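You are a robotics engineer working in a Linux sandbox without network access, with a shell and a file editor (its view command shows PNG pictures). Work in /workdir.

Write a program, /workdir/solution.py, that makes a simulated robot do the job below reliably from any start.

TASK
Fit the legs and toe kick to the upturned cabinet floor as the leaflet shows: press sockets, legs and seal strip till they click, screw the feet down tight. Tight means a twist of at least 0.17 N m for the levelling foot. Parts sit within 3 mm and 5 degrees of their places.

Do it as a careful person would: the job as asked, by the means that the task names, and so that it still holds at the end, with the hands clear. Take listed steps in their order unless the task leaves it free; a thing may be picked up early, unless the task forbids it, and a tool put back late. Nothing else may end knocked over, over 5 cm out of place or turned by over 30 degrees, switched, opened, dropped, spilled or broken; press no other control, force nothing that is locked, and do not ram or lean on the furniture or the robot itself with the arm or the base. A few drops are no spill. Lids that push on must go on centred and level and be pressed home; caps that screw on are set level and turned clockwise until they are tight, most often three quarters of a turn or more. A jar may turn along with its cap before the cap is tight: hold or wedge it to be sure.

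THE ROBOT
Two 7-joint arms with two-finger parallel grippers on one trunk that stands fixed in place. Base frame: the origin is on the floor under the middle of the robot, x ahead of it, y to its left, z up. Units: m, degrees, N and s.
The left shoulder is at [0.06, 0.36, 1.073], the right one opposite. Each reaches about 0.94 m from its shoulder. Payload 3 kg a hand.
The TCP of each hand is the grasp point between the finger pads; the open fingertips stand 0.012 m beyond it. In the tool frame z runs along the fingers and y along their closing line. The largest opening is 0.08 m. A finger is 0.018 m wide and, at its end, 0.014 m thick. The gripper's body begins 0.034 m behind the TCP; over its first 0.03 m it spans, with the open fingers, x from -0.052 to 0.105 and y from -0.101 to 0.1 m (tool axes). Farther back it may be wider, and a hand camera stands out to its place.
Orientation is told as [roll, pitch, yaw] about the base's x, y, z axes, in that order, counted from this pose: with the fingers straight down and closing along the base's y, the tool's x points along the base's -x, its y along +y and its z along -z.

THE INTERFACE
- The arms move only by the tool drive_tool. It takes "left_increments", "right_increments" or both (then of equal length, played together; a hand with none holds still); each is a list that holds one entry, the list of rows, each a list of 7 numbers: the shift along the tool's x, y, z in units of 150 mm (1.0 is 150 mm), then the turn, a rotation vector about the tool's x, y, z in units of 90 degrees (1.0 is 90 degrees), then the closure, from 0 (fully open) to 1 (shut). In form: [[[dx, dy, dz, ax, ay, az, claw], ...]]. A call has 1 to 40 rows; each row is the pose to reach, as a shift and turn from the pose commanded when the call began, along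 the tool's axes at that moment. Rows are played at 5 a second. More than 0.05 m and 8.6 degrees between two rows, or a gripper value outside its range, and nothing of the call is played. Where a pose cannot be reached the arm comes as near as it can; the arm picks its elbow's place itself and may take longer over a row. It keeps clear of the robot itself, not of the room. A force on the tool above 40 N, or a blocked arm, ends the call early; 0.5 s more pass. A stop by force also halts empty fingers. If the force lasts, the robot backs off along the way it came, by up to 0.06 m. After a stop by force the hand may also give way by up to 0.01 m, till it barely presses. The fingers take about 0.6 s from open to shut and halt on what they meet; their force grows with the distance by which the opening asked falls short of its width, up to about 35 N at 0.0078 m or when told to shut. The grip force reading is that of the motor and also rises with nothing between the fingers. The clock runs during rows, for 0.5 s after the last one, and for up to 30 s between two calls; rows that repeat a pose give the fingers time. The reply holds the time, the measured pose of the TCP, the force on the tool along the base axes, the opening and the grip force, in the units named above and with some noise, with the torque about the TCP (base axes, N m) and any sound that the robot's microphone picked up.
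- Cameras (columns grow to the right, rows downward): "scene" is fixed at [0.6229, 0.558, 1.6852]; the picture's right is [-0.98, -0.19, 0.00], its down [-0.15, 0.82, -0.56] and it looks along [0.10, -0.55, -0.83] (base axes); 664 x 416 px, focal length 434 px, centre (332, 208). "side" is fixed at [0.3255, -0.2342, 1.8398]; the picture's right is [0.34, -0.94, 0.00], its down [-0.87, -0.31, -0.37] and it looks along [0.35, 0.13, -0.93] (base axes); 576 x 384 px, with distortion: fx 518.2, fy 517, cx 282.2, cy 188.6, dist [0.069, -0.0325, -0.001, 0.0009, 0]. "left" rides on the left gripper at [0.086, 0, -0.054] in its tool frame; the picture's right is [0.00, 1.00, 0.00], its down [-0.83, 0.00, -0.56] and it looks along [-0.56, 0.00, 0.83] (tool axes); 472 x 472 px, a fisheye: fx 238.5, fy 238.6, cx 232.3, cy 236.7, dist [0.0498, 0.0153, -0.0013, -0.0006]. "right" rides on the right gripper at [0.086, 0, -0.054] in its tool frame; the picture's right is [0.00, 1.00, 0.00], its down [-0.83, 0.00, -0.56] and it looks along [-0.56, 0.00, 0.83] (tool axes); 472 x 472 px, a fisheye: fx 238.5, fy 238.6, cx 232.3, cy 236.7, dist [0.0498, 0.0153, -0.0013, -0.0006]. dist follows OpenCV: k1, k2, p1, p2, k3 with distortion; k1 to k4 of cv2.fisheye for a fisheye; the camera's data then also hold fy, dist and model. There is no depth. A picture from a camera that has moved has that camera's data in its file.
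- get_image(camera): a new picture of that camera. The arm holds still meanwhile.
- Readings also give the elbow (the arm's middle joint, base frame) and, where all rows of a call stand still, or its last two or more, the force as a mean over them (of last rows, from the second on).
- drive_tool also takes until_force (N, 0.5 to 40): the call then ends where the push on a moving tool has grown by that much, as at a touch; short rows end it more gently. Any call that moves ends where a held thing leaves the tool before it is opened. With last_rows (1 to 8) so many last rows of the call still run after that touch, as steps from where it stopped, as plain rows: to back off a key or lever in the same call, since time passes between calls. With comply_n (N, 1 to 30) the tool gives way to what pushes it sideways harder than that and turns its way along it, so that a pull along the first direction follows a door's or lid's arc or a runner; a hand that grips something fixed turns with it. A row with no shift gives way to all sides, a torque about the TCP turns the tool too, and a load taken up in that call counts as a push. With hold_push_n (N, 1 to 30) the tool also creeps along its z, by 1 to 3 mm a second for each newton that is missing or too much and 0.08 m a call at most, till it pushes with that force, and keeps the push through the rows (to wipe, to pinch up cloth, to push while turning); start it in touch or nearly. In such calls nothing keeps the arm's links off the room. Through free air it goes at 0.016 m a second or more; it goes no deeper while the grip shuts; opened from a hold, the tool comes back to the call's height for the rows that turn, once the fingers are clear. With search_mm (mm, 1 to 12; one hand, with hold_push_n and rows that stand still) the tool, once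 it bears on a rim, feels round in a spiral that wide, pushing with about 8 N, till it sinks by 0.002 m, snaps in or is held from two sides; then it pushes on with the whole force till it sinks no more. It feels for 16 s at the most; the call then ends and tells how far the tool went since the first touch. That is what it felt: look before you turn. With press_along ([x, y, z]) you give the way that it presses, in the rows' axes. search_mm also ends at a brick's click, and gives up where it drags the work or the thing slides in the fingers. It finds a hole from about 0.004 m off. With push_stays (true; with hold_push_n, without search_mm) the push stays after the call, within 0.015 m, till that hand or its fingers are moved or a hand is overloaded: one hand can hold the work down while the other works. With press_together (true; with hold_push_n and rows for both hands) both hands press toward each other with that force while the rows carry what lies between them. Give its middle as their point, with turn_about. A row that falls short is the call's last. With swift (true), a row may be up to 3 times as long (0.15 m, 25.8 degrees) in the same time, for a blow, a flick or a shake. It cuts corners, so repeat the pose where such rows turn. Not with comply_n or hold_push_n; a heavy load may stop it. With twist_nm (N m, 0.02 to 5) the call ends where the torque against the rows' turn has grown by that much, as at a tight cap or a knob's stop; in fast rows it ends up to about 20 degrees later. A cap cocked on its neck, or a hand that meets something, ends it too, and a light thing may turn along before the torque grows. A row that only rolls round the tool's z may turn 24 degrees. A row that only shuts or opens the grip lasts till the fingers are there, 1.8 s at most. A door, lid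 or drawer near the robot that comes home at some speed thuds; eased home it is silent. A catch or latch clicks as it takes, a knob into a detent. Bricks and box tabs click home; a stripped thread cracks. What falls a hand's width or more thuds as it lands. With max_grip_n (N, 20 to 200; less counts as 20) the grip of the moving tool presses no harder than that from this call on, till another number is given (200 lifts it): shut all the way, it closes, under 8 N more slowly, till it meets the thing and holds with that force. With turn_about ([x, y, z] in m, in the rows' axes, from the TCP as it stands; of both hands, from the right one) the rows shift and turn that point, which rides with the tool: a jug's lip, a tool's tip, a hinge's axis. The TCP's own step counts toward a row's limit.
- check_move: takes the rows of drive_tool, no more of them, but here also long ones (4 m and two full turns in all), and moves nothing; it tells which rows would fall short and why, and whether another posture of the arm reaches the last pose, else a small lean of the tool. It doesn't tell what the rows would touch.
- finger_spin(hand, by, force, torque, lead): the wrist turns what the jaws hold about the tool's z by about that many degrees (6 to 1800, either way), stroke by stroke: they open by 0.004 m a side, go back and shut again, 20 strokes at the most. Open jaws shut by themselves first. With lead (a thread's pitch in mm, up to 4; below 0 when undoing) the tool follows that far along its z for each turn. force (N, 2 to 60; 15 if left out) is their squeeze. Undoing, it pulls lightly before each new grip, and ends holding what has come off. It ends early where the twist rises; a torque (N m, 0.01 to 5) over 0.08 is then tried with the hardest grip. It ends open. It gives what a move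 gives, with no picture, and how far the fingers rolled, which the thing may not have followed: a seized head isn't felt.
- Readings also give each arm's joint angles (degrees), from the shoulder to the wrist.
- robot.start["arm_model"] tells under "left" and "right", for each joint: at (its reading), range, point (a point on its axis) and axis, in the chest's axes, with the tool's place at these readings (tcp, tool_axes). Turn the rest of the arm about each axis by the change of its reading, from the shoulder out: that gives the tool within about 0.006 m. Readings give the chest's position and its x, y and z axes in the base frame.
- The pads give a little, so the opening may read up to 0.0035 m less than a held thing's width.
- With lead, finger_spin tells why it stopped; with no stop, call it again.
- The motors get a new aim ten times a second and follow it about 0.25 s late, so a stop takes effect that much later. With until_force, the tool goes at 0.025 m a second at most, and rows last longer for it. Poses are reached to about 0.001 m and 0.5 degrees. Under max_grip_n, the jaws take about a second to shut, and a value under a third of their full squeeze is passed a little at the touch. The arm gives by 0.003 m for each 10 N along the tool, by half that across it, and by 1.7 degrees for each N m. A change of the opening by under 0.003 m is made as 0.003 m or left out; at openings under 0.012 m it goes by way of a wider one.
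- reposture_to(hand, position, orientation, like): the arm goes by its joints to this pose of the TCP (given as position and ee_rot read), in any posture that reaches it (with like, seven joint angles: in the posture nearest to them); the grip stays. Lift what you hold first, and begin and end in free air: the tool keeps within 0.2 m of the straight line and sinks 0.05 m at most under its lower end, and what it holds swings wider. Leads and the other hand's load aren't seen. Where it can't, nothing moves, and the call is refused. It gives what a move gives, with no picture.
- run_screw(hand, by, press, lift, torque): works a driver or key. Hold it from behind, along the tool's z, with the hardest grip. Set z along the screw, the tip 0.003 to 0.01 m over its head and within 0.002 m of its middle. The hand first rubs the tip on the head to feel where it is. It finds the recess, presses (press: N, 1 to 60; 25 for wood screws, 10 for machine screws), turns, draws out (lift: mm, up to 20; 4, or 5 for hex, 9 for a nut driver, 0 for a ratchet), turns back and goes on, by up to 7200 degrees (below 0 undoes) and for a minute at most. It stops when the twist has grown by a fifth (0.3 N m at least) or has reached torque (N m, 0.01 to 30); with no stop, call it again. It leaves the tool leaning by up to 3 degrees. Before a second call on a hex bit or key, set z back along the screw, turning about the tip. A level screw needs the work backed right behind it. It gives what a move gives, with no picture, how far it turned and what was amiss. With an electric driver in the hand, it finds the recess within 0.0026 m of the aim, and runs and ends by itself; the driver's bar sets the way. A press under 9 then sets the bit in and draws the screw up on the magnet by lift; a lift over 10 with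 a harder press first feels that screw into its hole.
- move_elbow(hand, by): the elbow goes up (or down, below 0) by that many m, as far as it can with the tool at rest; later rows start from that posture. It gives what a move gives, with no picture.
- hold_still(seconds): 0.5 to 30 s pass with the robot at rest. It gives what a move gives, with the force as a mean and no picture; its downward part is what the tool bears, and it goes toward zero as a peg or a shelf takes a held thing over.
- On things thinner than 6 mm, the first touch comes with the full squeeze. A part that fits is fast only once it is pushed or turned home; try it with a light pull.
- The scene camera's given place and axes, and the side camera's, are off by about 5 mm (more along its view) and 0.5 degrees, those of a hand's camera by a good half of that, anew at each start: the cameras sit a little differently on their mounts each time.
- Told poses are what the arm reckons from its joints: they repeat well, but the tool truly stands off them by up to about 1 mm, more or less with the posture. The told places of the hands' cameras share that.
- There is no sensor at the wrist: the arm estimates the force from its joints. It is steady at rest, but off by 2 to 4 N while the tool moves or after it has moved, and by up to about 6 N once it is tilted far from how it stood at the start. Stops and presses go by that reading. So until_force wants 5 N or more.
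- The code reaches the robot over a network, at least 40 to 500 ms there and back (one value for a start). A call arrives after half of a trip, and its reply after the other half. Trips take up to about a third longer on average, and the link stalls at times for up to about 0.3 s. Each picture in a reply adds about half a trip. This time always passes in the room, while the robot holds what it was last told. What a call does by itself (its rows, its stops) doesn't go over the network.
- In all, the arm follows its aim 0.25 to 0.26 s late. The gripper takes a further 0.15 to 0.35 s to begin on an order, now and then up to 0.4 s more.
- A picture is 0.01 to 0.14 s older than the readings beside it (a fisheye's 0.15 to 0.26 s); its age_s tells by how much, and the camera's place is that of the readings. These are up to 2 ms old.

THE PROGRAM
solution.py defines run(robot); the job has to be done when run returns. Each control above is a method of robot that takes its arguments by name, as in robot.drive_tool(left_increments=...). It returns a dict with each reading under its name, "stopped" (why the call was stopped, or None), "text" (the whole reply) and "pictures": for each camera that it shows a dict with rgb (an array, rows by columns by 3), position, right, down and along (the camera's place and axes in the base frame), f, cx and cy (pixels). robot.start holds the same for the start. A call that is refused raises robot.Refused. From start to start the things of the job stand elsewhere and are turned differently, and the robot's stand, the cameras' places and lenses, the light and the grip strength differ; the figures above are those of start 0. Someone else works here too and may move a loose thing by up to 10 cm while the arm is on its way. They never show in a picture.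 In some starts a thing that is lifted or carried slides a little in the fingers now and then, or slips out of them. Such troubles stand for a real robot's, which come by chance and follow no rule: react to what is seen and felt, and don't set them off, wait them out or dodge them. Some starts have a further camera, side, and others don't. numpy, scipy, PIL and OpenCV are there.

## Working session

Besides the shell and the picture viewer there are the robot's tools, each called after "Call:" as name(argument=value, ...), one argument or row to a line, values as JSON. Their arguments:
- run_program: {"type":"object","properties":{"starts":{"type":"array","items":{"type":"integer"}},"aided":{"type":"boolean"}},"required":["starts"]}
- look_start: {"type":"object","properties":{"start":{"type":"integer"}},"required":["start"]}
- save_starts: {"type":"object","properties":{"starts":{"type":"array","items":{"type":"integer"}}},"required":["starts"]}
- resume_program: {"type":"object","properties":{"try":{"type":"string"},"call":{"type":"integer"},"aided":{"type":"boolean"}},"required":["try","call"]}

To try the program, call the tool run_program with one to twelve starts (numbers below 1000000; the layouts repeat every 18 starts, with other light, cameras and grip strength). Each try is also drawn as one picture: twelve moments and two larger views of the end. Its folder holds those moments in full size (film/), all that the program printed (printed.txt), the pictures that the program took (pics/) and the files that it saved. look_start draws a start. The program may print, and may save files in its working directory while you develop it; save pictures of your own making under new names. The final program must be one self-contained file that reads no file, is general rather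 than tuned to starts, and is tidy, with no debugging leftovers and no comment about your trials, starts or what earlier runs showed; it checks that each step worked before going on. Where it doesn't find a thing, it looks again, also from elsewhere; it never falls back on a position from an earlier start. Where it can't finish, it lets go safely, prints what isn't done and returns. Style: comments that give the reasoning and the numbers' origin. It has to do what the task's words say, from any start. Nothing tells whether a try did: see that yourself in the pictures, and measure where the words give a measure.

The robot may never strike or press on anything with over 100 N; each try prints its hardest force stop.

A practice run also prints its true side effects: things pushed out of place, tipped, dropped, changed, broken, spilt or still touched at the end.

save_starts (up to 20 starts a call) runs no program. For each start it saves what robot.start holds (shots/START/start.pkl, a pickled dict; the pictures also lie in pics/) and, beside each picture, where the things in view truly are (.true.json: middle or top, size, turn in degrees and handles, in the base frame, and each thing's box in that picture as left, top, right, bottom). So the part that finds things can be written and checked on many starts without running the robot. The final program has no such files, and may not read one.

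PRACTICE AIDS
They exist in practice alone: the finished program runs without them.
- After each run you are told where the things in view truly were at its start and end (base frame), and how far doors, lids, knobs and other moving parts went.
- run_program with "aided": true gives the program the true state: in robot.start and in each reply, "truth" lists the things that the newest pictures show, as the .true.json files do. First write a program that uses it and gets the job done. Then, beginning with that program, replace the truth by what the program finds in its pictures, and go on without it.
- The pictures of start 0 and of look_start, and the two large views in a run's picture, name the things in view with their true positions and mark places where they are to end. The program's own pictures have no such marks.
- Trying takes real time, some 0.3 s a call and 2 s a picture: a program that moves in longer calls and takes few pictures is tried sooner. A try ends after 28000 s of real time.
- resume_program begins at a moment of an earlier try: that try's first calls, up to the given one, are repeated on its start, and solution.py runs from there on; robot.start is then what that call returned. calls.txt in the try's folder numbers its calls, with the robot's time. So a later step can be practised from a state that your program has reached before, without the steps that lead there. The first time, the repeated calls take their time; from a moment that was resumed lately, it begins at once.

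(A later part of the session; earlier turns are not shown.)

```bash
cd /workdir/dev; cat src/35_search* 
```

```text
class Bench:
    """The bench top: its height, its front, back and right edges, and the panel lying on it."""

    def __init__(self, panel, views):
        self.panel, self.height = panel, panel[2, 3] - 18 * MM
        points = grid(place(panel) - 0.7, place(panel) + 0.7, self.height, 5 * MM)
        # It reaches as far as rows and columns of this map are brown for a good part.
        brown = np.any([(sample(view.warm, view.pixels(points)) > -0.17) & view.shows(points)
                        for view in views], axis=0).astype(np.uint8)
        brown = cv2.morphologyEx(brown, cv2.MORPH_OPEN, np.ones((5, 5)))    # drops the floor's print
        rows, columns = (np.flatnonzero(count > 0.25 * count.max())
                         for count in (brown.sum(1), brown.sum(0)))
        self.low, self.high = points[rows[0], columns[0], :2], points[rows[-1], columns[-1], :2]

    def on_panel(self, points, margin=0.0):
        local = apply(inverse(self.panel), points)[..., :2]
        return (abs(local) < PANEL[0].corners.max(0)[:2] + margin).all(-1)

    def holds(self, points, margin=0.0):
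        """Which points lie over the bench, that far from its edges."""
        return ((points[..., :2] > self.low + margin) & (points[..., :2] < self.high - margin)).all(-1)

    def sunk(self, thing):
        """How deep the thing's corners would be in the bench or the panel."""
        corners = apply(thing.pose, thing.solids[0].corners)
        return max((self.height + 18 * MM * self.on_panel(corners, -5 * MM) - corners[:, 2]).max(), 0)

    def bears(self, thing):
        """Whether the thing lies over the top that its height suggests: panel or bench."""
        if thing.heights()[0] > self.height + 9 * MM:
            return self.on_panel(thing.centre)
        return self.holds(thing.centre, -0.01) and not self.on_panel(thing.centre)

    def foreground(self, view, points, warmth=-0.22):
        """+1 where a thing (colder than that) hides the bench or the panel, -1 where none does,
        0 if unknown. The usual limit is halfway between the bench's warmth and a grey part's."""
        pixels = view.pixels(points)
        warm, bright = sample(view.warm, pixels), sample(view.bright, pixels)
        seen = view.shows(points) & self.holds(view.onto(points, self.height))
        thing = ramp(warm, warmth + 0.1, warmth - 0.1)
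        over = seen & self.on_panel(view.onto(points, self.panel[2, 3]))
        if over.sum() > 100:    # the panel is white: things on it are darker or bluer
            darker = ramp(bright / np.percentile(bright[over], 70), 0.55, 0.35)
            bluer = ramp(warm - np.median(warm[over]), -0.10, -0.18)
            thing = np.where(over, np.maximum(darker, bluer), thing)
        return (2 * thing - 1) * seen


def silhouette(view, thing, corner, pitch, shape):
    """The cells of a level grid that the thing's main solids cover in the view."""
    covered = np.zeros(shape, np.uint8)
    for solid in thing.solids[:2]:
        cells = (view.onto(apply(thing.pose, solid.corners), corner[2]) - corner) / pitch
        eighths = (cells[:, 1::-1] * 8).round().astype(np.int32)
        cv2.fillConvexPoly(covered, cv2.convexHull(eighths), 1, shift=3)
    return covered


def candidates(view, model, area, bench):
    """Rough poses at which the model's silhouette is filled and the band round it is not."""
    long = model.radius > 0.1
    pitch, step = (3.5 * MM, 3) if long else (2 * MM, 15)
    tile = 40       # cells; a silhouette changes little within a tile
    half = int(model.radius * 1.45 / pitch) + 8
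    level = model.centre[2]
    points = grid(area[0] - half * pitch, area[1] + (half + tile) * pitch, level, pitch)
    if model.kind is BOARD:
        images = [(2 * sample(view.green, view.pixels(points)) - 1) * view.shows(points)]
    else:   # a deep shadow is as cold as a grey part, but a black part in it is colder still
        images = [bench.foreground(view, points, warmth) for warmth in (-0.22, -0.75)]
    images = np.array(images, np.float32)
    period = 180 if long else (model.kind.period or step) if abs(model.pose[2, 2]) > 0.9 else 360
    band = cv2.getStructuringElement(cv2.MORPH_ELLIPSE, (7, 7))
    cells = np.indices((2 * half + 1, 2 * half + 1)).transpose(1, 2, 0)
    found = []
    for i, j in itertools.product(*(range(0, int(n) + 1, tile) for n in (area[1] - area[0]) / pitch)):
        patches = images[:, i:i + tile + 2 * half, j:j + tile + 2 * half]
        if (patches[0, half - 6:6 - half, half - 6:6 - half] > 0.5).sum() < 20:
            continue
        middle = points[i + half + tile // 2, j + half + tile // 2] * [1, 1, 0]
        scores, poses = [], []
        for yaw in range(0, period, step):
            poses.append(shift(middle) @ spin(Z, yaw) @ model.pose)
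            inside = silhouette(view, model.at(poses[-1]), points[i + tile // 2, j + tile // 2], pitch,
                                cells.shape[:2])
            around, inside = cv2.dilate(inside, band) - inside, cv2.erode(inside, band[2:5, 2:5])
            if long and inside.any():   # only the ends tell where it lies along its length
                along = abs((cells - cells[inside > 0].mean(0)) @ spin(Z, yaw)[:2, 0])
                ends = 1 + 4 * (along > along[inside > 0].max() - 3)
                inside, around = inside * ends, around * ends
            template = inside / max(inside.sum(), 1) - 0.7 * around / max(around.sum(), 1)
            scores.append(np.max([cv2.matchTemplate(patch, template.astype(np.float32), cv2.TM_CCORR)
                                  for patch in patches], axis=0))
        # A full match scores 1.7, and a patch that is filled all over 0.3.
        best, turn = np.max(scores, 0), np.argmax(scores, 0)
        for a, b in zip(*np.nonzero((best >= cv2.dilate(best, np.ones((11, 11)))) & (best > 0.9))):
            offset = np.array([a - tile // 2, b - tile // 2, 0]) * pitch
            found.append((best[a, b], model.at(shift(offset) @ poses[turn[a, b]])))
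    kept = []
    for _, thing in sorted(found, key=lambda entry: -entry[0]):
        if all(norm(thing.centre - other.centre) > 0.015 for other in kept):
            kept.append(thing)
    return kept


def lookalikes(thing):
    """The thing, and the same turned end for end where a silhouette hardly tells them apart."""
    if thing.kind in (SOCKET, FOOT) or (thing.kind is not BOARD and thing.pose[2, 2] > 0.95):
        return [thing]
    middle = apply(thing.pose, thing.solids[0].centre if thing.kind is BOARD else thing.local_centre)
    return [thing, thing.at(spin(Z, 180, middle) @ thing.pose)]


class Patches:
    """A view as a map of the bench: +1 where it has a kind's colour, below 0 where it has another,
    0 where the hand or a known thing is in the way."""
    PITCH = 2.5 * MM

    def __init__(self, view, kind, bench, known):
        points = grid(view.eye - 0.45, view.eye + 0.45, bench.height, self.PITCH)
        self.view, self.corner = view, points[0, 0]
        bright, green = (sample(image, view.pixels(points)) for image in (view.bright, view.green))
        votes = (2 * green - 1) * view.shows(points) if kind is BOARD else bench.foreground(view, points)
        unlike = (bright < kind.shade[0]) | (bright > kind.shade[1]) | ((green > 0.5) != (kind is BOARD))
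        self.votes = np.where(unlike, np.minimum(votes, -0.3 * abs(votes)), votes).astype(np.float32)
        hidden = np.max([self.covered(thing) for thing in known if thing.solids is not PANEL], axis=0)
        self.votes[(cv2.dilate(hidden, np.ones((3, 3))) > 0) & ((self.votes < 0) | (kind is not BOARD))] = 0

    def covered(self, thing):
        return silhouette(self.view, thing, self.corner, self.PITCH, self.votes.shape)

    def under(self, thing):
        """The area of the right colour that the thing covers, less that of the wrong one."""
        covered = self.covered(thing)
        return cv2.mean(self.votes, covered)[0] * cv2.countNonZero(covered) * self.PITCH ** 2

    def at(self, points):
        cells = (self.view.onto(points, self.corner[2]) - self.corner) / self.PITCH
        return sample(self.votes, cells[..., 1::-1])


def cover_patches(maps, model, middle, bench):
    """Poses near a point in which the model covers its colour best: a random search that starts
    from 400 orientations, which leaves no gap over 20 degrees for parts as symmetric as these."""
    def scored(pose):
        thing = model.at(pose)
        return sum(patches.under(thing) for patches in maps) - 2 * bench.sunk(thing) * model.radius, thing

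    random = np.random.default_rng(0)
    ranked = [scored(nudge(np.r_[middle, turn]) @ shift(-model.solids[0].centre))
              for turn in Rotation.random(400, random).as_rotvec(degrees=True)]
    for count, sizes in ((30, np.geomspace(1, 0.4, 50)), (8, np.geomspace(0.6, 0.1, 120))):
        ranked = sorted(ranked, key=lambda entry: -entry[0])[:count]
        for i, size in itertools.product(range(count), sizes):
            step = random.normal(size=6) * size * np.repeat([3 * MM + model.radius / 20, 8], 3)
            tried = scored(nudge(step, ranked[i][1].centre) @ ranked[i][1].pose)
            ranked[i] = max(ranked[i], tried, key=lambda entry: entry[0])
    return [thing for _, thing in sorted(ranked, key=lambda entry: -entry[0])]


def in_patches(views, kind, area, bench, known):
    """Rough poses where the views together leave room for something of the kind's colour."""
    maps, model = [Patches(view, kind, bench, known) for view in views], kind.at(np.eye(4))
    points = np.array([grid(*area, bench.height + height * MM, 6 * MM) for height in range(6, 120, 6)])
    votes = np.array([[patches.at(level) for level in points] for patches in maps])
    filled = (votes > -0.2).all(0) & ((votes > 0.5).sum(0) >= 2)
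    density = uniform_filter(filled.astype(float), 5, mode='constant')
    for _ in range(kind.count):
        if density.max() < 0.25:        # of a 30 mm cube
            break
        near = norm(points - points[density == density.max()][0]) < 1.3 * model.radius
        density[near] = 0
        things = cover_patches(maps, model, points[near & filled].mean(0), bench)
        if kind is BOARD:       # it has much the same silhouette when turned over
            things = [thing.at(thing.pose @ spin(axis, 180, model.solids[0].centre))
                      for thing in things[:2] for axis in (0 * X, X, Y, Z)]
        yield from things


def doubled(rise, run):
    """Directions in a picture at twice their angle, so that opposite ones add up."""
    twice = 2 * np.arctan2(rise, run)
    return np.dstack([np.cos(twice), np.sin(twice)])


def between_edges(views, area, bench, known):
    """Rough poses for the seal strip, whose grey hardly differs from the panel's white: a random
    search for a rod (middle, bearing, slope) that has a straight edge along either side in all views."""
    marks = np.arange(-150, 151, 12) * MM       # the outer two lie beyond each end
    edges = []
    for view in views:
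        right, down = (cv2.Sobel(view.tone[..., 1], cv2.CV_32F, *order) / 8 for order in ((1, 0), (0, 1)))
        edges.append(doubled(right, -down) * ramp(np.hypot(right, down), 0.01, 0.08)[..., None])

    def scores(rods, maps, lanes):
        yaw, slope = np.radians(rods[:, 3:].T)
        axis = np.c_[np.cos(yaw) * np.cos(slope), np.sin(yaw) * np.cos(slope), np.sin(slope)]
        line = rods[:, None, :3] + marks[:, None] * axis[:, None]
        # The large things have long edges too, but it cannot lie inside them.
        gaps = [thing.solids[0].gap(apply(inverse(thing.pose), line)) for thing in known if thing.radius > 0.1]
        total = -6 * ramp(np.min(gaps + [line[..., 2] - bench.height], 0)[:, 2:-2], 8 * MM, 0).sum(1)
        for (view, image), (offset, weight) in itertools.product(zip(views, maps), lanes):
            pixels = view.pixels(line + offset * MM * unit(np.cross(axis, rods[:, :3] - view.eye))[:, None])
            along = (sample(image, pixels) * doubled(*np.gradient(pixels, axis=1).transpose(2, 0, 1)[::-1]))
            total += along.sum(2).clip(0) @ np.where(abs(marks) < 0.134, weight, -abs(weight))
        return total

    random = np.random.default_rng(0)
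    rods = random.uniform([*area[0], bench.height, 0, -25], [*area[1], bench.height + 0.14, 180, 25], (20000, 5))
    # First the blurred band; then its two sides, 21 mm apart, with no such edge just outside them.
    for count, sizes, blur, lanes in ((400, np.geomspace(1, 0.4, 40), 4, [(0, 1)]),
                                      (100, np.geomspace(0.7, 0.05, 300), 2,
                                       [(-17.5, -1), (-10.5, 1), (10.5, 1), (17.5, -1)])):
        maps = [cv2.GaussianBlur(image, (0, 0), blur) for image in edges]
        rods = rods[np.argsort(-scores(rods, maps, lanes))[:count]]
        best = scores(rods, maps, lanes)
        for size in sizes:      # half the steps follow the spread of the others
            spread = (random.permutation(rods) - random.permutation(rods)) * random.choice([0, 0.5], (count, 1))
            tried = rods + spread + size * random.normal(size=rods.shape) * [0.012, 0.012, 0.012, 3, 4]
            better = (new := scores(tried, maps, lanes)) > best
            rods[better], best[better] = tried[better], new[better]
    *middle, yaw, slope = rods[best.argmax()]
    return [STRIP.at(shift(middle) @ spin(Z, yaw) @ spin(Y, -slope) @ spin(X, roll) @ shift(-9 * MM * Z))
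            for roll in range(0, 360, 30)]


def tumbled(views, kind, area, bench, known):
    """Poses for parts that lie anyhow, as on an edge or across others."""
    for thing in (between_edges(views, area, bench, known) if kind is STRIP
                  else in_patches(views, kind, area, bench, known)):
        fit = Fit(views, [thing], np.repeat([8 * MM, 15], 3), shift(thing.centre), known,
                  (6, 5, 4, 3, 2, 1.2, 0.8))
        thing = thing.at(fit.motion @ thing.pose)
        # It may lie where a part of another kind was, having knocked that away.
        clashes = any(overlap(thing, other) for other in known if other.kind in (kind, None))
        if bench.sunk(thing) < 4 * MM and not clashes:
            yield thing


def clips_seen(view, thing, others):
    """From -1 to 1: whether it is black where a toe kick has its clips. Outlines miss those."""
    clips = apply(thing.pose, [solid.centre for solid in thing.solids[1:]])
    seen = view.shows(clips, [Thing(thing.solids[:1], thing.pose), *others])
    black = ramp(sample(view.bright, view.pixels(clips)), 0.9, 0.5)
    return (thing.kind is BOARD) * np.mean(seen * (2 * black - 1))


def shade_fits(view, thing, others):
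    """Whether the thing's pixels have its kind's colour: colder than the bench, and black, grey or
    green. A leg has to be colder still, or a shadow of its size would pass for one."""
    core = thing.core()
    core = core[view.shows(core, others)]
    if len(core) < 10:
        return False
    share = np.median(sample(view.bright, view.pixels(core)))
    green, warm = sample(view.green, view.pixels(core)).mean(), sample(view.warm, view.pixels(core))
    return (thing.kind.shade[0] <= share <= thing.kind.shade[1]
            and np.percentile(warm, 70) < -0.22 and (thing.kind is not LEG or np.median(warm) < -0.53)
            and (green > 0.5) == (thing.kind is BOARD))


def judge(views, thing, others):
    """The thing as the best view measures it, and how well the views bear it out (0 to 1). Near views
    that show much of it count most."""
    fits = []
    for view in views:
        if view.shows(apply(thing.pose, thing.solids[0].corners), others).mean() > 0.2:
            fitted, fit = fit_resting([view], thing, others)
            if fit.seen > 0.4:
                pinned = fit.spread[:2].max() < 1.5 * MM    # a long part's end is among the edges
                # A glint can spoil the colour in one view, so a wrong colour only counts against.
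                support = fit.support * (1 if shade_fits(view, fitted, others) else 0.65)
                fits.append((fit.seen ** 3 / norm(thing.centre - view.eye) ** 2, pinned, support, fitted))
    if not any(pinned for _, pinned, _, _ in fits):
        return thing, 0.0
    weights, pinned, supports, things = zip(*fits)
    best = np.argmax(np.prod([weights, pinned, supports], axis=0))
    return things[best], np.average(supports, weights=weights)


def overlap(a, b):
    """Whether the two would fill the same space."""
    return (norm(a.centre - b.centre) < a.radius + b.radius
            and min(a.gap(b.core(), 0), b.gap(a.core(), 0)) < -MM)


def find_parts(views, models, guesses, area, bench, known, anyhow):
    """All things like the models within the area (two corners), or as guessed, that are not among
    the known, each with its support. Those of the kinds in `anyhow` may lie in any way."""
    found = {}
    for tall in (True, False):      # tall things first, since they hide the others
        before, rough = [*known, *found], [guess for guess in guesses if (guess.kind is BOARD) == tall]
        for model, view in itertools.product([m for m in models if (m.kind is BOARD) == tall], views):
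            free = [thing for thing in candidates(view, model, area, bench)
                    if bench.bears(thing) and shade_fits(view, thing, before)
                    and not any(overlap(thing, other) for other in before)]
            for thing in free[:3 if model.radius > 0.1 else 8]:
                rough += lookalikes(fit_resting([view], thing, before)[0])
        judged = [judge(views, thing, before) for thing in rough]
        for kind in (kind for kind in anyhow if (kind is BOARD) == tall):
            # So free a fit flatters, and any dark patch might pass; but nothing else is green.
            judged += [(thing, judge(views, thing, before)[1] - (0 if tall else 0.08))
                       for thing in tumbled(views, kind, area, bench, before)]
        judged.sort(key=lambda entry: -entry[1] - 0.2 * sum(clips_seen(v, entry[0], before) for v in views))
        for thing, support in judged:       # most of a true part's outline lies on edges
            if support > 0.6 and not any(overlap(thing, other) for other in found):
                found[thing] = support
    return found


def find_leaflet(views, bench):
    """The leaflet's stand, from its outline. The fit is started from many places behind the panel."""
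    best, best_support = None, -1
    for behind, aside in itertools.product((0.14, 0.16, 0.18), np.arange(-0.06, 0.121, 0.02)):
        stand = Thing(LEAFLET, bench.panel @ shift([behind, aside, -18 * MM]))
        fit = Fit(views, [stand], [0.02, 0.02, 0, 0, 0, 1], shift(stand.centre), windows=(12, 8, 4, 3))
        if fit.support > best_support:
            best, best_support = stand.at(fit.motion @ stand.pose), fit.support
    return best


def find_clutter(views, bench, known):
    """Points filling whatever else stands on the bench: no view sees bare bench through them."""
    levels, below = [], True
    for height in (8, 16, 30, 45, 60):
        points = grid(bench.low, bench.high, bench.height + height * MM, 6 * MM)
        votes = np.array([bench.foreground(view, points) for view in views])
        for view, vote in zip(views, votes):
            for thing in known:
                hidden = vote > 0
                vote[hidden] = np.where(thing.entry(view.eye, points[hidden], 8 * MM) < 9, -1, 1)
        filled = below & (votes >= 0).all(0) & ((votes > 0).sum(0) >= 2)
        below = cv2.morphologyEx(filled.astype(np.uint8), cv2.MORPH_OPEN, np.ones((2, 2))) > 0
        levels.append(points[below])
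        if height >= 30:    # thin, shiny tops drop out of the vote: allow for 25 mm more
            levels.append(points[below] + 25 * MM * Z)
    return np.concatenate(levels)
```

```bash
cd /workdir/dev; cat src/40_arm* 
```

```text
# ---------------------------------------------------------------------------------------------
# Moving an arm.
# ---------------------------------------------------------------------------------------------
class Trouble(Exception):
    """A step went wrong in a way that a new look and another attempt may mend."""


DOWN = np.diag([-1.0, 1.0, -1.0, 1.0])      # the tool with its fingers straight down
FINGERTIP = 12 * MM                         # beyond the TCP
PAD = 3.75 * MM                             # a pad's middle, beyond the TCP
OPEN = 0.08
FULL_STRETCH = 0.716                        # shoulder to wrist; a straight arm has 0.719


def tool(yaw, pitch=0, roll=0):
    """The tool's orientation from the angles that the robot tells."""
    return spin(Z, yaw) @ spin(Y, pitch) @ spin(X, roll) @ DOWN


def aimed(point, yaw, pitch, distance):
    """The tool pose whose camera has the point in the middle of its picture, that far away."""
    pose = tool(yaw, pitch)
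    return shift(point - apply(pose @ CAMERA, distance * Z)) @ pose


def backed(pose, distance):
    """The tool's pose drawn back along its fingers."""
    return pose @ shift(-distance * Z)


def raised(pose, height):
    return shift(height * Z) @ pose


def lean_and_yaw(pose):
    """The tool's orientation as a turn about the vertical and then a lean (rotation vector)."""
    lean = swing(-Z, pose[:3, 2])
    return rotation_vector(lean), bearing(lean[:3, :3].T @ -pose[:3, 0])


class Arm:
    """One arm with its hand and camera. Both arms share the robot's newest readings."""

    def __init__(self, robot, readings, name):
        self.robot, self.readings, self.name = robot, readings, name
        self.side = 1 if name == 'left' else -1
        self.shoulder = np.array(readings['chest position']) + [0.06, 0.36 * self.side, 0]
        self.mount = np.zeros(6)        # where its camera truly sits, from the told pose
        self.drift = np.zeros(3)        # where this arm reads a point, from where the right one does
        self.held = None                # the part in the fingers, posed in the tool frame
        self.pinch = 0.0                # the opening at which it was gripped
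        self.heard = ''                 # the sounds since this was last cleared
        self.snags = []                 # poses at which something went wrong
        self.aim, self.closure = self.pose, 1 - min(self.opening / OPEN, 1)     # as last commanded

    def call(self, control, **arguments):
        try:
            reply = getattr(self.robot, control)(**arguments)
        except self.robot.Refused as refusal:
            raise Trouble(f'the robot refused: {refusal}') from refusal
        self.readings.update(reply)
        self.heard += ' ' + str(reply.get('heard', ''))
        return reply

    def reading(self, name):
        return self.readings[f'{self.name}_{name}']

    @property
    def pose(self):
        return shift(self.reading('position') - self.drift) @ tool(*self.reading('ee_rot')[::-1])

    @property
    def opening(self):
        return self.reading('opening')

    @property
    def load(self):
        """The held part where it is in the room."""
        return self.held.at(self.pose @ self.held.pose)

    def mid_yaw(self, point):
        """The yaw at which the last joint is in the middle of its range of 164 degrees each way."""
        return bearing(point - self.shoulder) - 45 * self.side

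    def wrist(self, pose):
        """From shoulder to wrist, along the fingers and across them. By the arm's model the wrist
        is 0.207 m behind the TCP and 0.088 m aside."""
        fingers, line = pose[:3, 2], place(backed(pose, 0.207)) - self.shoulder
        return np.array([line @ fingers, norm(np.cross(line, fingers)) - 0.088])

    def stretch(self, pose):
        return norm(self.wrist(pose))

    def bend(self, pose):
        """Joint 6 with the elbow up; its stop is at -33 degrees. The upper arm is 0.327 m long,
        the forearm 0.393 m and cranked by 12 degrees."""
        stretch = self.stretch(pose)
        slant = np.arccos(min((stretch ** 2 + 0.393 ** 2 - 0.327 ** 2) / (2 * 0.393 * stretch), 1))
        return bearing(self.wrist(pose)) - np.degrees(slant) - 12

    def strain(self, pose):
        """0 for an easy pose, more toward the arm's limits or near a snag, infinite beyond. Some 10
        degrees are kept from the stops of the last two joints."""
        stretch = self.stretch(pose)
        if stretch > FULL_STRETCH or pose[1, 3] * self.side < -0.32:     # the other arm rests there
            return np.inf
        twist = abs(wrap(lean_and_yaw(pose)[1] - self.mid_yaw(place(pose))))
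        if twist > 152 or self.bend(pose) < -25:
            return np.inf
        snagged = sum(ramp(norm(np.divide(apart(pose, snag), (0.05, 30))), 1, 0) for snag in self.snags)
        return (25 * ramp(stretch, 0.68, FULL_STRETCH) ** 2 + 10 * ramp(twist, 110, 152) + twist / 60
                + 20 * snagged)

    @contextlib.contextmanager
    def heading_for(self, pose):
        """If what is done meanwhile goes wrong, other poses are preferred from then on."""
        try:
            yield
        except Trouble:
            self.snags.append(pose)
            raise

    def within_reach(self, pose, stretch):
        """The pose, drawn toward the shoulder till the arm is stretched no more than that."""
        while self.stretch(pose) > stretch:
            pose = shift(MM * unit(self.shoulder - place(pose)) * [1, 1, 0]) @ pose
        return pose

    def path(self, waypoints, pace=0.04, start=None):
        """Poses a row apart, at four fifths of the 0.05 m and 8.6 degrees that a row may have. The yaw
        always goes the way round that the last joint allows."""
        poses = []
        for a, b in itertools.pairwise([self.aim if start is None else start, *waypoints]):
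            ends = []
            for pose in (a, b):
                lean, yaw = lean_and_yaw(pose)
                mid = self.mid_yaw(place(pose))
                ends.append(np.r_[place(pose), lean, mid + wrap(yaw - mid)])
            change = ends[1] - ends[0]
            turn = np.hypot(norm(change[3:6]), change[6])
            # Downward it goes at half the pace: whatever is met there cannot give way.
            count = int(max(norm(change[:3]) / pace, -change[2] / 0.02, turn / 6.8)) + 1
            for row in np.linspace(*ends, count + 1)[1:]:
                poses.append(nudge(row[:6]) @ tool(row[6]))
        return poses

    def drive(self, poses, **options):
        """Plays the poses, in as many calls as it takes. Returns why it was stopped, or None."""
        while poses:
            steps = [inverse(self.aim) @ pose for pose in poses[:40]]
            turns = [rotation_vector(step) for step in steps]
            # A rotation vector would flip at 180 degrees, so a call ends before that.
            count = next((i for i, turn in enumerate(turns) if norm(turn) > 165), len(steps))
            rows = [[*(place(step) / 0.15).tolist(), *(turn / 90).tolist(), float(self.closure)]
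                    for step, turn in zip(steps[:count], turns)]
            reply = self.call('drive_tool', **{self.name + '_increments': [rows]}, **options)
            # Rows count from the commanded pose. The arm lands some 0.4 mm off it at random, so
            # it is tracked, and taken from the readings where the robot has changed it.
            goal, poses = poses[count - 1], poses[count:]
            error = inverse(goal) @ self.pose
            if reply['stopped'] or 'hold_push_n' in options or norm(place(error)) > 2 * MM:
                self.aim = self.pose
            else:
                self.aim = goal @ nudge(0.3 * np.r_[place(error), rotation_vector(error)])
            if self.held and (self.opening < self.pinch / 3 or 'left the tool' in str(reply['stopped'])):
                name, self.held = self.held.kind.name, None
                raise Trouble(f'the {name} slipped out of the {self.name} hand')
            if reply['stopped']:
                return reply['stopped']
        return None

    def raise_elbow(self):
        """Left to itself the elbow wanders sideways, and the right one has a wall beside it.
        Joints 2 and 3 tell how far the arm's plane leans from the upright."""
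        second, third = np.sin(np.radians(self.reading('joint angles')[1:3]))
        if abs(second * third) > np.sin(np.radians(15)):
            self.call('move_elbow', hand=self.name, by=0.3)

    def right_wrist(self):
        """A hand that has leant far out can come back with its wrist turned over, and rows then run
        it into the stops. It is set right by the joints, high over the bench, to a posture with the
        elbow up and the fingers down."""
        joints = self.reading('joint angles')
        if abs(joints[4]) > 140 or joints[5] < -30:
            position = place(self.within_reach(raised(self.pose, 1.08 - self.pose[2, 3]), 0.55))
            self.call('reposture_to', hand=self.name, position=position.tolist(), orientation=[0, 0, 0],
                      like=[0, 10, 0, 115, 0, 55, 0])
            self.aim = self.pose

    def move(self, *waypoints, pace=0.04):
        """Through free air, a few rows at a time so as to mind the elbow. The last pose is
        repeated, so that the arm stands still for a picture."""
        goal = waypoints[-1]
        poses, stopped = self.path(waypoints, pace) + [goal], None
        while poses and not stopped:
            self.raise_elbow()
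            count = 6 if len(poses) > 8 else 8
            stopped, poses = self.drive(poses[:count]), poses[count:]
        if not stopped and 2 * MM < apart(self.pose, goal)[0] < 0.03:      # what was left of a push
            stopped = self.drive(self.path([goal]) + [goal])
        distance, turn = apart(self.pose, goal)
        if stopped or distance > 5 * MM or turn > 4:
            raise Trouble(f'the {self.name} arm did not get there ({stopped or "out of reach"})')

    def feel(self, *waypoints, pace=0.002, force=6):
        """Moves till there or till it touches something; returns how far short it stopped. The
        estimated force is off by up to 4 N and can jump in free air too, so a touch takes 5 N or
        more and counts only once a new go gets no farther."""
        short = np.inf
        while True:
            stopped = self.drive(self.path(waypoints, pace), until_force=force)
            waypoints, before = waypoints[-1:], short
            short = apart(self.pose, waypoints[0])[0]
            if not stopped or short < 1.5 * MM or short > before - 1.5 * MM:
                return short

    def downward(self):
        """The way to aim for a straight push down. A loaded arm gives so that its hand would skid
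        outward; aiming a fifth toward the shoulder cancels that."""
        return unit(0.2 * unit((self.shoulder - place(self.aim)) * [1, 1, 0]) - Z)

    def press(self, poses, force, **options):
        """Plays the poses while pushing down. The push stays on afterward."""
        along = (self.downward() @ self.aim[:3, :3]).tolist()
        return self.drive(poses, hold_push_n=force, press_along=along, **options)

    def open(self, opening):
        self.held, self.closure = None, 1 - opening / OPEN
        self.drive([self.aim])

    def grip(self, held, force=200, square=True):
        """Shuts the jaws on a part. The pads give, so the opening reads up to 3.5 mm too little."""
        self.closure = 1
        self.drive([self.aim] * 2, max_grip_n=force)
        excess = self.opening / MM - held.grip.width
        if self.opening < 5 * MM or (square and not -4 < excess < 2.5):
            raise Trouble(f'the {self.name} hand did not get hold of the {held.kind.name}')
        self.held, self.pinch = held, self.opening

    def look(self):
        picture = self.call('get_image', camera=self.name)['pictures'][self.name]
        return View(picture, self.mount, self.pose, self.opening)
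```

```bash
cd /workdir/dev; cat src/50_world* 
```

```text
# ---------------------------------------------------------------------------------------------
# What stands where, and which hand poses that leaves free. Costs count in degrees of tilt.
# ---------------------------------------------------------------------------------------------
HOVER = 0.06            # a hand comes to a part from this far back along its fingers
PLAY = 14 * MM          # the jaws open this much wider than the part
LEAST_ROOM = 3 * MM     # the arm's error and the pictures', with a millimetre to spare
STEEPEST_PUSH = 22      # the arm gives unevenly, so a more tilted hand would push sideways


@dataclasses.dataclass(eq=False)
class Grasp:
    """A plan for an arm to take a thing."""
    arm: Arm
    thing: Thing
    held: Thing             # the same in the tool frame
    opening: float          # at which the jaws come to it
    cost: float = 0.0
    square: bool = True     # else the shutting jaws will shove or turn the part

    @property
    def pose(self):
        return self.thing.pose @ inverse(self.held.pose)

    @property
    def hover(self):
        """Where the hand has a last look at the thing: for a long one higher up, so that an end shows."""
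        return self.arm.within_reach(raised(backed(self.pose, HOVER), 0.07 * (self.thing.radius > 0.1)),
                                     FULL_STRETCH)


def clearing(held):
    """The opening at which the jaws come to a part and leave it."""
    return min(held.grip.width * MM + PLAY, OPEN)


def is_upright(thing):
    return thing.pose[2, 2] > 0.95


def hand(pose, opening):
    return Thing(hand_solids(round(opening / MM)), pose)


def from_above(kind, yaw, pitch, handle=None):
    """The upright part in the tool frame, gripped by a hand that is turned so."""
    handle = kind.grips[0].handles[0] if handle is None else handle
    return kind.at(inverse(shift(np.multiply(handle, MM)) @ tool(yaw, pitch) @ shift(-PAD * Z)))


# As a rake the strip is held near one end, pointing on from the fingers; a flatter hand could not
# lay it down again.
RAKE = from_above(STRIP, 180, 33, (-110, 0, 13.5))


def handholds(thing, grip, step=None):
    """The places where the grip takes the part, how far they run, and the closing lines there."""
    poses = [thing.pose @ spin(Z, turn) for turn in range(0, 360, step or grip.step)]
    rows = [(apply(pose, np.multiply(handle, MM)), pose[:3, :3] @ grip.run * MM,
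             pose[:3, :3] @ grip.across * side)
            for pose, handle, side in itertools.product(poses, grip.handles, (1, -1))]
    _, distinct = np.unique(np.round(rows, 4) + 0.0, axis=0, return_index=True)
    return np.array(rows)[np.sort(distinct)].swapaxes(0, 1)


def level_handholds(thing, grip):
    """Those of them that a hand from above can use, with the tool's yaw and roll."""
    points, runs, lines = handholds(thing, grip)
    angles = np.c_[bearing(lines.T) - 90, np.degrees(np.arcsin(lines[:, 2].clip(-1, 1)))]
    level = abs(angles[:, 1]) < min(abs(angles[:, 1]).min() + 12, 46)
    return list(zip(points[level], runs[level], angles[level]))


def jaws_at(point, angles, offset=(0, 0, 0)):
    """The tool pose with that yaw, roll and pitch whose pads' middle is offset so from the point."""
    yaw, roll, pitch = angles
    return shift(point) @ spin(Z, yaw) @ spin(X, roll) @ spin(Y, pitch) @ DOWN @ shift(offset - PAD * Z)


def square_grasps(arm, thing, grip):
    """The ways to take a part without disturbing it."""
    opening = clearing(thing.kind.at(thing.pose, grip))
    # The fingertips must stay off the ground, and off a socket's plate: the hand may go higher.
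    floor = thing.heights()[0] + (20 * MM if thing.kind is SOCKET and is_upright(thing) else 2 * MM)
    for (point, _, (yaw, roll)), pitch in itertools.product(level_handholds(thing, grip), range(-40, 41, 5)):
        pose = jaws_at(point, (yaw, roll, pitch))
        lowest = apply(pose, FINGERTIP * Z)[2] - abs(pose[2, :2]) @ [9 * MM, opening / 2 + 14 * MM]
        lift = max(floor - lowest, 0)
        pose = raised(pose, lift)
        cost = 2 * abs(roll) + abs(pitch) + lift / MM + arm.strain(pose)
        if thing.kind is STRIP and abs(wrap(bearing(point - thing.centre) - yaw)) > 90:
            cost += 30      # the camera has to look toward the nearer end
        if lift < 6 * MM and cost < np.inf:
            yield Grasp(arm, thing, thing.kind.at(inverse(pose) @ thing.pose, grip), opening, cost)


def rake_grasps(raker, arm, strip, grip):
    """The ways for one of the arms to take the seal strip as a rake."""
    if arm is raker and grip is RAKE.grip and is_upright(strip):
        for end in (0, 180):
            grasp = Grasp(arm, strip, RAKE.at(RAKE.pose @ spin(Z, end)), clearing(RAKE))
            grasp.cost = arm.strain(grasp.pose) + arm.strain(grasp.hover)
            yield grasp


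def bite(held):
    """How the shutting jaws would meet a part, from rays cast between them 4 mm apart. Returns the
    opening that clears it and a cost: for a part that they turn or shove before they hold it, and
    for one that narrows beside the pads, since it may squirt out there."""
    rays = np.stack(np.meshgrid(np.arange(-12, 13, 4), 0, np.arange(-8, 17, 4)), -1)[0] * MM
    jaws = np.array([rays + OPEN / 2 * Y, rays - OPEN / 2 * Y])
    bulge = OPEN / MM * (0.5 - held.entry(jaws, jaws[::-1]).clip(0, 1))     # toward each jaw, in mm
    # A pad covers five rays by five. The middle of these nine places is the one aimed at.
    met = np.lib.stride_tricks.sliding_window_view(bulge, (5, 5), (1, 2)).max((3, 4))
    widths, shove = met.sum(0), abs(met[0, 1, 1] - met[1, 1, 1]) / 2
    askew, narrowing = abs(widths[1, 1] - held.grip.width), (widths[1, 1] - widths).clip(0, 8).mean()
    opening = min(2 * bulge.max() * MM + 8 * MM, OPEN)
    return opening, 2 * askew + (2 + askew / 3) * shove + 20 * narrowing


def in_and_out(pose):
    """A hand comes to a pose along its fingers and leaves it upward."""
    return [backed(pose, d) for d in (0, 0.015, 0.035, HOVER)] + [raised(pose, h) for h in (0.025, 0.05)]


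def squared_up(held, opening):
    """A part as the jaws leave it when they have met it askew: centred between them and, if they
    have shut to its width, turned square."""
    points, runs, lines = handholds(held, held.grip, 1 if held.grip.step <= 15 else None)
    points = (points + np.linspace(-1, 1, 41)[:, None, None] * runs).reshape(-1, 3)
    motion = shift(-points[norm((points - PAD * Z) * [1, 0, 1]).argmin()] * Y)
    if opening / MM < held.grip.width + 2:
        motion = swing(lines[lines[:, 1].argmax()], Y, PAD * Z) @ motion
    return held.at(motion @ held.pose)


class World:
    """What is known of the bench and the things on it."""

    def __init__(self, bench, leaflet):
        self.bench, self.leaflet = bench, leaflet
        self.clutter = np.empty((0, 3))     # points on things that are not part of the job
        self.loose = []                     # parts that lie about
        self.fitted = {}                    # (kind, station): the part, posed in the panel's frame
        self.done = set()                   # those of them that are also home and tight

    @property
    def panel(self):
        return self.bench.panel

    def assembly(self, keys=None):
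        """The fitted parts where they are in the room."""
        return [part.at(self.panel @ part.pose) for key, part in self.fitted.items()
                if keys is None or key in keys]

    def fixtures(self):
        return [Thing(PANEL, self.panel), self.leaflet] + self.assembly()

    def lacking(self, kind):
        """How many parts of the kind are neither fitted nor known to lie somewhere."""
        return kind.count - [t.kind for t in self.loose + list(self.fitted.values())].count(kind)

    def seat(self, kind, station):
        """Where the part belongs. Toe kick and strip have no station."""
        if station is not None:
            return self.panel @ shift(STATIONS[station] + kind.seat * MM * Z)
        in_front = STATIONS[2:].mean(0) - CLIP_Y * MM * X
        return self.panel @ shift(in_front + kind.seat * MM * Z) @ spin(Z, -90)

    def note_fitted(self, kind, station, proud=0.0):
        """The part is on its seat, or stands that much above it."""
        pose = inverse(self.panel) @ raised(self.seat(kind, station), proud)
        self.fitted[kind, station] = kind.at(pose)

    def guesses(self):
        """Lacking parts as they would stand had they dropped into a vacant seat."""
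        return [kind.at(raised(self.seat(kind, station), kind.bears * MM)) for kind, station in STEPS
                if self.lacking(kind) and (kind, station) not in self.fitted]

    def review(self, views):
        """Measures anew the loose parts that the views show well; forgets those that are gone."""
        for thing in list(self.loose):
            others = [other for other in self.loose + self.fixtures() if other is not thing]
            clear = [view for view in views if norm(view.eye - thing.centre) < 0.33
                     and view.shows(thing.core(), others).mean() > 0.7]
            if clear:
                measured, support = judge(clear, thing, others)
                thing.pose = measured.pose
                if support < 0.5:
                    self.loose.remove(thing)

    def cloud(self, without=None):
        """Points on everything that a hand could meet. The panel's lie 3 mm low, so that a part
        or a fingertip may come down on it; the leaflet's 3 mm near, as it is measured from afar."""
        parts = [thing for thing in self.loose + self.assembly() if thing is not without]
        return np.concatenate([self.clutter, self.leaflet.skin(8 * MM) - 3 * MM * X,
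                               Thing(PANEL + CORNER_BLOCKS, raised(self.panel, -3 * MM)).skin(8 * MM)]
                              + [thing.skin(5 * MM) for thing in parts])

    def room(self, poses, opening, cloud, held=None, enough=0.012, least=LEAST_ROOM):
        """The least distance of the hand, and of what it holds, from anything, up to `enough`."""
        solids = hand_solids(round(opening / MM))
        whole, body = Thing(solids, np.eye(4)), Thing(solids[4:], np.eye(4))
        for pose in poses:
            corners = apply(pose, body.corners)
            # One wall stands at the bench's back edge, another 0.1 m beyond its right edge.
            wall = self.bench.low[1] - 0.1
            enough = min(enough, corners[:, 2].min() - self.bench.height - 5 * MM,
                         self.bench.high[0] - corners[:, 0].max(), corners[:, 1].min() - wall)
            enough = whole.at(pose).gap(cloud, enough)
            if held:
                load = held.at(pose @ held.pose)
                enough = load.gap(cloud, min(enough, apply(load.pose, load.corners)[:, 1].min() - wall))
            if enough < least:
                break
        return enough

    def overpass(self, arm, line, cloud, room):
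        """The line of poses, raised where it lacks that much room; None if the arm cannot do so.
        A part is carried no higher than need be: if it slips, it then falls least."""
        opening = arm.opening if arm.held else max(arm.opening, (1 - arm.closure) * OPEN)

        def lifted(pose, height):
            return arm.within_reach(raised(pose, height - pose[2, 3]), FULL_STRETCH)

        def clear(pose):
            lowest = (arm.held.at(pose @ arm.held.pose) if arm.held else hand(pose, opening)).heights()[0]
            return (lowest > self.bench.height + 0.05       # even unseen, no small part is higher
                    and self.room([pose], opening, cloud, arm.held, room, room) >= room)

        needs = []
        for pose in line:
            heights = np.arange(min(line[0][2, 3], line[-1][2, 3]) if arm.held else pose[2, 3], 1.15, 0.015)
            needs.append(next((height for height in heights if clear(lifted(pose, height))), None))
            if needs[-1] is None:
                return None
        # Up in good time, and down only after the last obstacle.
        needs = maximum_filter1d(needs, 5, mode='nearest')
        heights = np.minimum(np.maximum.accumulate(needs), np.maximum.accumulate(needs[::-1])[::-1])
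        way = [lifted(line[i], heights[i]) for i in (*range(0, len(line) - 1, 2), -1)]
        between = arm.path(way, pace=0.015, start=way[0])
        return way if self.room(between, opening, cloud, arm.held, room, room / 2) >= room / 2 else None

    def lifting(self, arm):
        """The way up for a part that has just been gripped. Near the bench's edge it is also drawn
        inward, as far as there is room: if it falls, it should land on the bench."""
        cloud, start = self.cloud(), raised(arm.aim, 6 * MM)
        inward = np.r_[np.clip(self.bench.low + 0.09 - arm.load.centre[:2], 0, 0.06), 0]
        for share in (1, 0.7, 0.4):
            end = shift(share * inward + 0.03 * Z) @ start
            if (self.room(arm.path([end], 0.008, start), arm.opening, cloud, arm.held) > 5 * MM
                    and arm.strain(end) < np.inf):
                return start, end
        return start, raised(start, 0.03)

    def crowding(self, pose, opening, cloud):
        """A cost for little room on the way to the pose and from it; infinite if that is blocked."""
        room = self.room(in_and_out(pose), opening, cloud)
        return np.inf if room < LEAST_ROOM else 3 * (0.012 - room) / MM

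    def hindrance(self, grasp, cloud):
        """The same for a grasp, whose hand must also clear the part itself."""
        own = hand(grasp.pose, grasp.opening).gap(grasp.thing.skin(3 * MM), 0.01)
        if own < 0.5 * MM:
            return np.inf
        return self.crowding(grasp.pose, grasp.opening, cloud)

    def awkward_grasps(self, arm, thing, grip):
        """The best way, if any, to get a far or cramped part out of its corner: anywhere along it,
        askew, or with the edges of the pads. That leaves too much choice for a grid."""
        level, cloud, skin = level_handholds(thing, grip), self.cloud(without=thing), thing.skin(3 * MM)
        cloud = cloud[norm(cloud - thing.centre) < 0.3 + thing.radius]

        def weigh(choice):
            point, run, (yaw, roll) = level[int(choice[0] * len(level)) % len(level)]
            pose = jaws_at(point + choice[1] * run, choice[2:5] + [yaw, roll, 0], choice[5:] * MM)
            held = thing.kind.at(inverse(pose) @ thing.pose, grip)
            opening, cost = bite(held)
            fingers = hand(pose, opening)
            # What is amiss counts by the millimetre, so that the search is led to where all fits.
            amiss = [arm.stretch(pose) - FULL_STRETCH + 2 * MM,
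                     thing.heights()[0] + 2 * MM - fingers.heights()[0],
                     2.5 * MM - fingers.gap(skin, 0.01)]
            amiss.append(4 * MM - self.room(in_and_out(pose), opening, cloud, None, 4 * MM)
                         if max(amiss) < 2 * MM else 0.01)
            cost += min(arm.strain(pose), 200) / 3 + norm(choice[4:] * [0.1, 1, 0, 1])
            cost += 50 * np.maximum(amiss, 0).sum() / MM
            return Grasp(arm, thing, held, opening, cost, square=False)

        if not level or norm(thing.centre - arm.shoulder) > 0.97 + thing.radius:      # beyond all reach
            return []
        # Which hold and where along it; the hand's yaw, roll and pitch; its offset in mm. Jaws turn
        # a small part square as they shut, but not a long one.
        spans = np.array([1, 1, 35 if thing.radius < 0.1 else 8, 15, 55, 14, 10, 14])
        best = differential_evolution(lambda choice: weigh(choice).cost, np.c_[-spans, spans], seed=0,
                                      popsize=8, maxiter=100, tol=0.03, recombination=0.9, polish=False)
        return [weigh(best.x)] if best.fun < 100 else []

    def seating(self, arm, held, station, cloud=None):
        """The cost and the tool's pose for fitting the held part, and for a foot the degrees that
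        it can be turned from there. Without a cloud, a quick lower bound that ignores obstacles."""
        kind, seat = held.kind, self.seat(held.kind, station)
        tilt = angle(held.pose[:3, 2], -Z)
        # A foot is hardly pushed, so its hand may lean farther.
        if tilt > (STEEPEST_PUSH if kind is not FOOT else 37) or held.grip is not kind.grips[0]:
            return np.inf, None, 0
        if cloud is None and not kind.period:
            return tilt, None, 0
        options = []
        for turn in range(0, -360, -(kind.period or 15)):       # clockwise
            pose = seat @ spin(Z, turn) @ inverse(held.pose)
            cost = tilt + arm.strain(pose) + arm.strain(raised(pose, 0.05))
            if cloud is not None and cost < np.inf:
                cost += self.crowding(pose, clearing(held), cloud)
            options.append((cost, pose, 0))
        if kind is FOOT:        # the longer a stroke can be, up to 270 degrees, the fewer it takes
            free = [cost < np.inf for cost, _, _ in options] * 2 + [False]
            spans = [15 * (min(free.index(False, i) - i, 19) - 1) for i in range(len(options))]
            options = [(tilt + cost / 5 + 2000 / span if span >= 30 else np.inf, pose, span)
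                       for (cost, pose, _), span in zip(options, spans)]
        return min(options, key=lambda option: option[0])

    def passing(self, giver, taker, held, station, cloud):
        """The cost of handing the part over in the air, the giver's pose, and the taker's grasp."""
        kind, best = held.kind, (np.inf, None, None)
        if held.pose[0, 2] > 0.5 and held.pose[2, 2] < 0.5:     # the giver's camera is in the way
            return best
        givers = hand(np.eye(4), clearing(held)).skin(6 * MM)
        # The taker's jaws close the same way as the giver's, or across them.
        grip = kind.grips[0]
        yaws = bearing(held.pose[1, :3]) + np.arange(0, 360, 90) if grip.step == 15 else (0, 180)
        for pitch, yaw, handle in itertools.product(sorted(range(-25, 26, 5), key=abs), yaws, grip.handles):
            taken = from_above(kind, yaw, pitch, handle)
            relative = held.pose @ inverse(taken.pose)
            lean = angle(relative[:3, 2], Z) / 2
            if (abs(pitch) + max(lean - 50, 0) > best[0] or lean > 75
                    or min(hand(backed(relative, d), clearing(taken)).gap(givers, 0.01)
                           for d in (0, 0.03, HOVER)) < 5 * MM):
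                continue
            # The hands meet from left and right, leaning alike.
            across, up = unit(Z - relative[:3, 2]) * -giver.side, unit(-Z - relative[:3, 2])
            frame = np.eye(4)
            frame[:3, :3] = [np.cross(across, up), across, up]
            for height in (0.13, 0.155, 0.18, 0.21):
                meeting = place(self.panel) + [0, 0.06 * giver.side, height]
                pose = shift(meeting - apply(frame, held.centre)) @ frame
                takes = [backed(pose @ relative, d) for d in (0, HOVER)]
                cost = giver.strain(pose) + taker.strain(takes[0]) + max(lean - 50, 0)
                if cost < best[0] and min(self.room([pose, backed(pose, HOVER)], clearing(held), cloud, held),
                                          self.room(takes, clearing(taken), cloud)) > 0.01:
                    cost += self.seating(taker, taken, station, cloud)[0]
                    if cost < best[0]:
                        best = cost, pose, Grasp(taker, kind.at(pose @ held.pose), taken, clearing(taken))
                    break
        return best

    def raking(self, arm, held, thing):
        """The tool's poses before and after a stroke with which the held strip draws a far part
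        60 mm nearer, or None. The strip hangs steeply: a flat one would wedge a leg."""
        cloud, others = self.cloud(), self.cloud(without=thing)
        ground = thing.centre * [1, 1, 0] + self.bench.height * Z

        def hanging(turn, behind, slope):
            tip = (shift(ground) @ spin(Z, bearing(ground - arm.shoulder) + turn)
                   @ shift(np.array([behind, 0, 7]) * MM) @ spin(Y, slope) @ spin(X, 180))
            ways = [tip @ shift(np.array([-134, 0, -21]) * MM) @ spin(Z, end) @ inverse(held.pose)
                    for end in (0, 180)]
            return max(ways, key=lambda pose: pose[2, 3])

        for turn, slope in itertools.product((0, 15, -15, 30, -30), range(90, 65, -4)):
            for behind in range(20, 60, 2):
                start, end = hanging(turn, behind, slope), hanging(turn, behind - 70, slope + 15)
                if held.at(start @ held.pose).gap(cloud, 0.01) > 6 * MM:
                    if (arm.strain(start) + arm.strain(end) < 40
                            and self.room([start, end], 0.02, others, held) > LEAST_ROOM):
                        return start, end
                    break
        return None

    def spots(self, kind, near):
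        """Flat places to lay a part on, the nearest to a point first. Cramped ones come last, since
        a part may roll or tip. Only a socket may go on the panel, between the stations."""
        bench, cloud = self.bench, self.cloud()
        points = grid(bench.low + 0.02, bench.high - 0.02, bench.height, 0.02).reshape(-1, 3)
        on_panel = bench.on_panel(points, -0.045) & (kind is SOCKET)
        on_panel &= norm(points[:, None, :2] - apply(self.panel, STATIONS)[:, :2]).min(1) > 0.065
        points[on_panel, 2] = self.panel[2, 3]
        standing = cloud[~bench.on_panel(cloud, 0.02) | (cloud[:, 2] > self.panel[2, 3])]
        room = cKDTree(standing[:, :2]).query(points[:, :2])[0]
        cramped = (room < 0.055) | ~bench.holds(points, 0.065) | (bench.on_panel(points, 0.065) & ~on_panel)
        cost = norm((points - near)[:, :2]) + 3 * np.maximum(0.08 - room, 0) + cramped
        return [points[i] for i in np.argsort(cost)
                if room[i] > 0.025 and (on_panel[i] or not bench.on_panel(points[i], 0.025))]

    def layings(self, arm, held, near, tipping=False):
        """Ways to set the held part down: the tool's pose, and the part as it will then lie.
        Upright is best, if the hand need not lean by over 45 degrees for that. A last resort is
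        to set it down just as it hangs, to tip over."""
        kind, cloud, ways = held.kind, self.cloud(), []
        for rest in kind.rests:     # the part's symmetry leaves a choice of poses for the hand
            hold = min((spin(Z, turn) @ inverse(held.pose) for turn in range(0, 360, kind.period or 3)),
                       key=lambda hold: (rest @ hold)[2, 2])
            ways.append((max(angle((rest @ hold)[:3, 2], -Z), 45), rest, hold))
        ways = [way[1:] for way in sorted(ways, key=lambda way: way[0]) if way[0] < 55]
        if tipping:
            ways = [(DOWN @ held.pose, inverse(held.pose))]
        for (rest, hold), spot in itertools.product(ways, self.spots(kind, near)[::2]):
            parts = [kind.resting(rest, spot, yaw) for yaw in range(0, 360, 15)]
            for laid in sorted(parts, key=lambda laid: arm.strain(laid.pose @ hold)):
                pose = laid.pose @ hold
                if (arm.strain(pose) < 20 and laid.gap(cloud, 0.01) > 2 * MM
                        and self.bench.holds(apply(laid.pose, laid.corners)).all()
                        and self.crowding(pose, min(arm.opening + PLAY, OPEN), cloud) < np.inf):
                    yield pose, laid
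```

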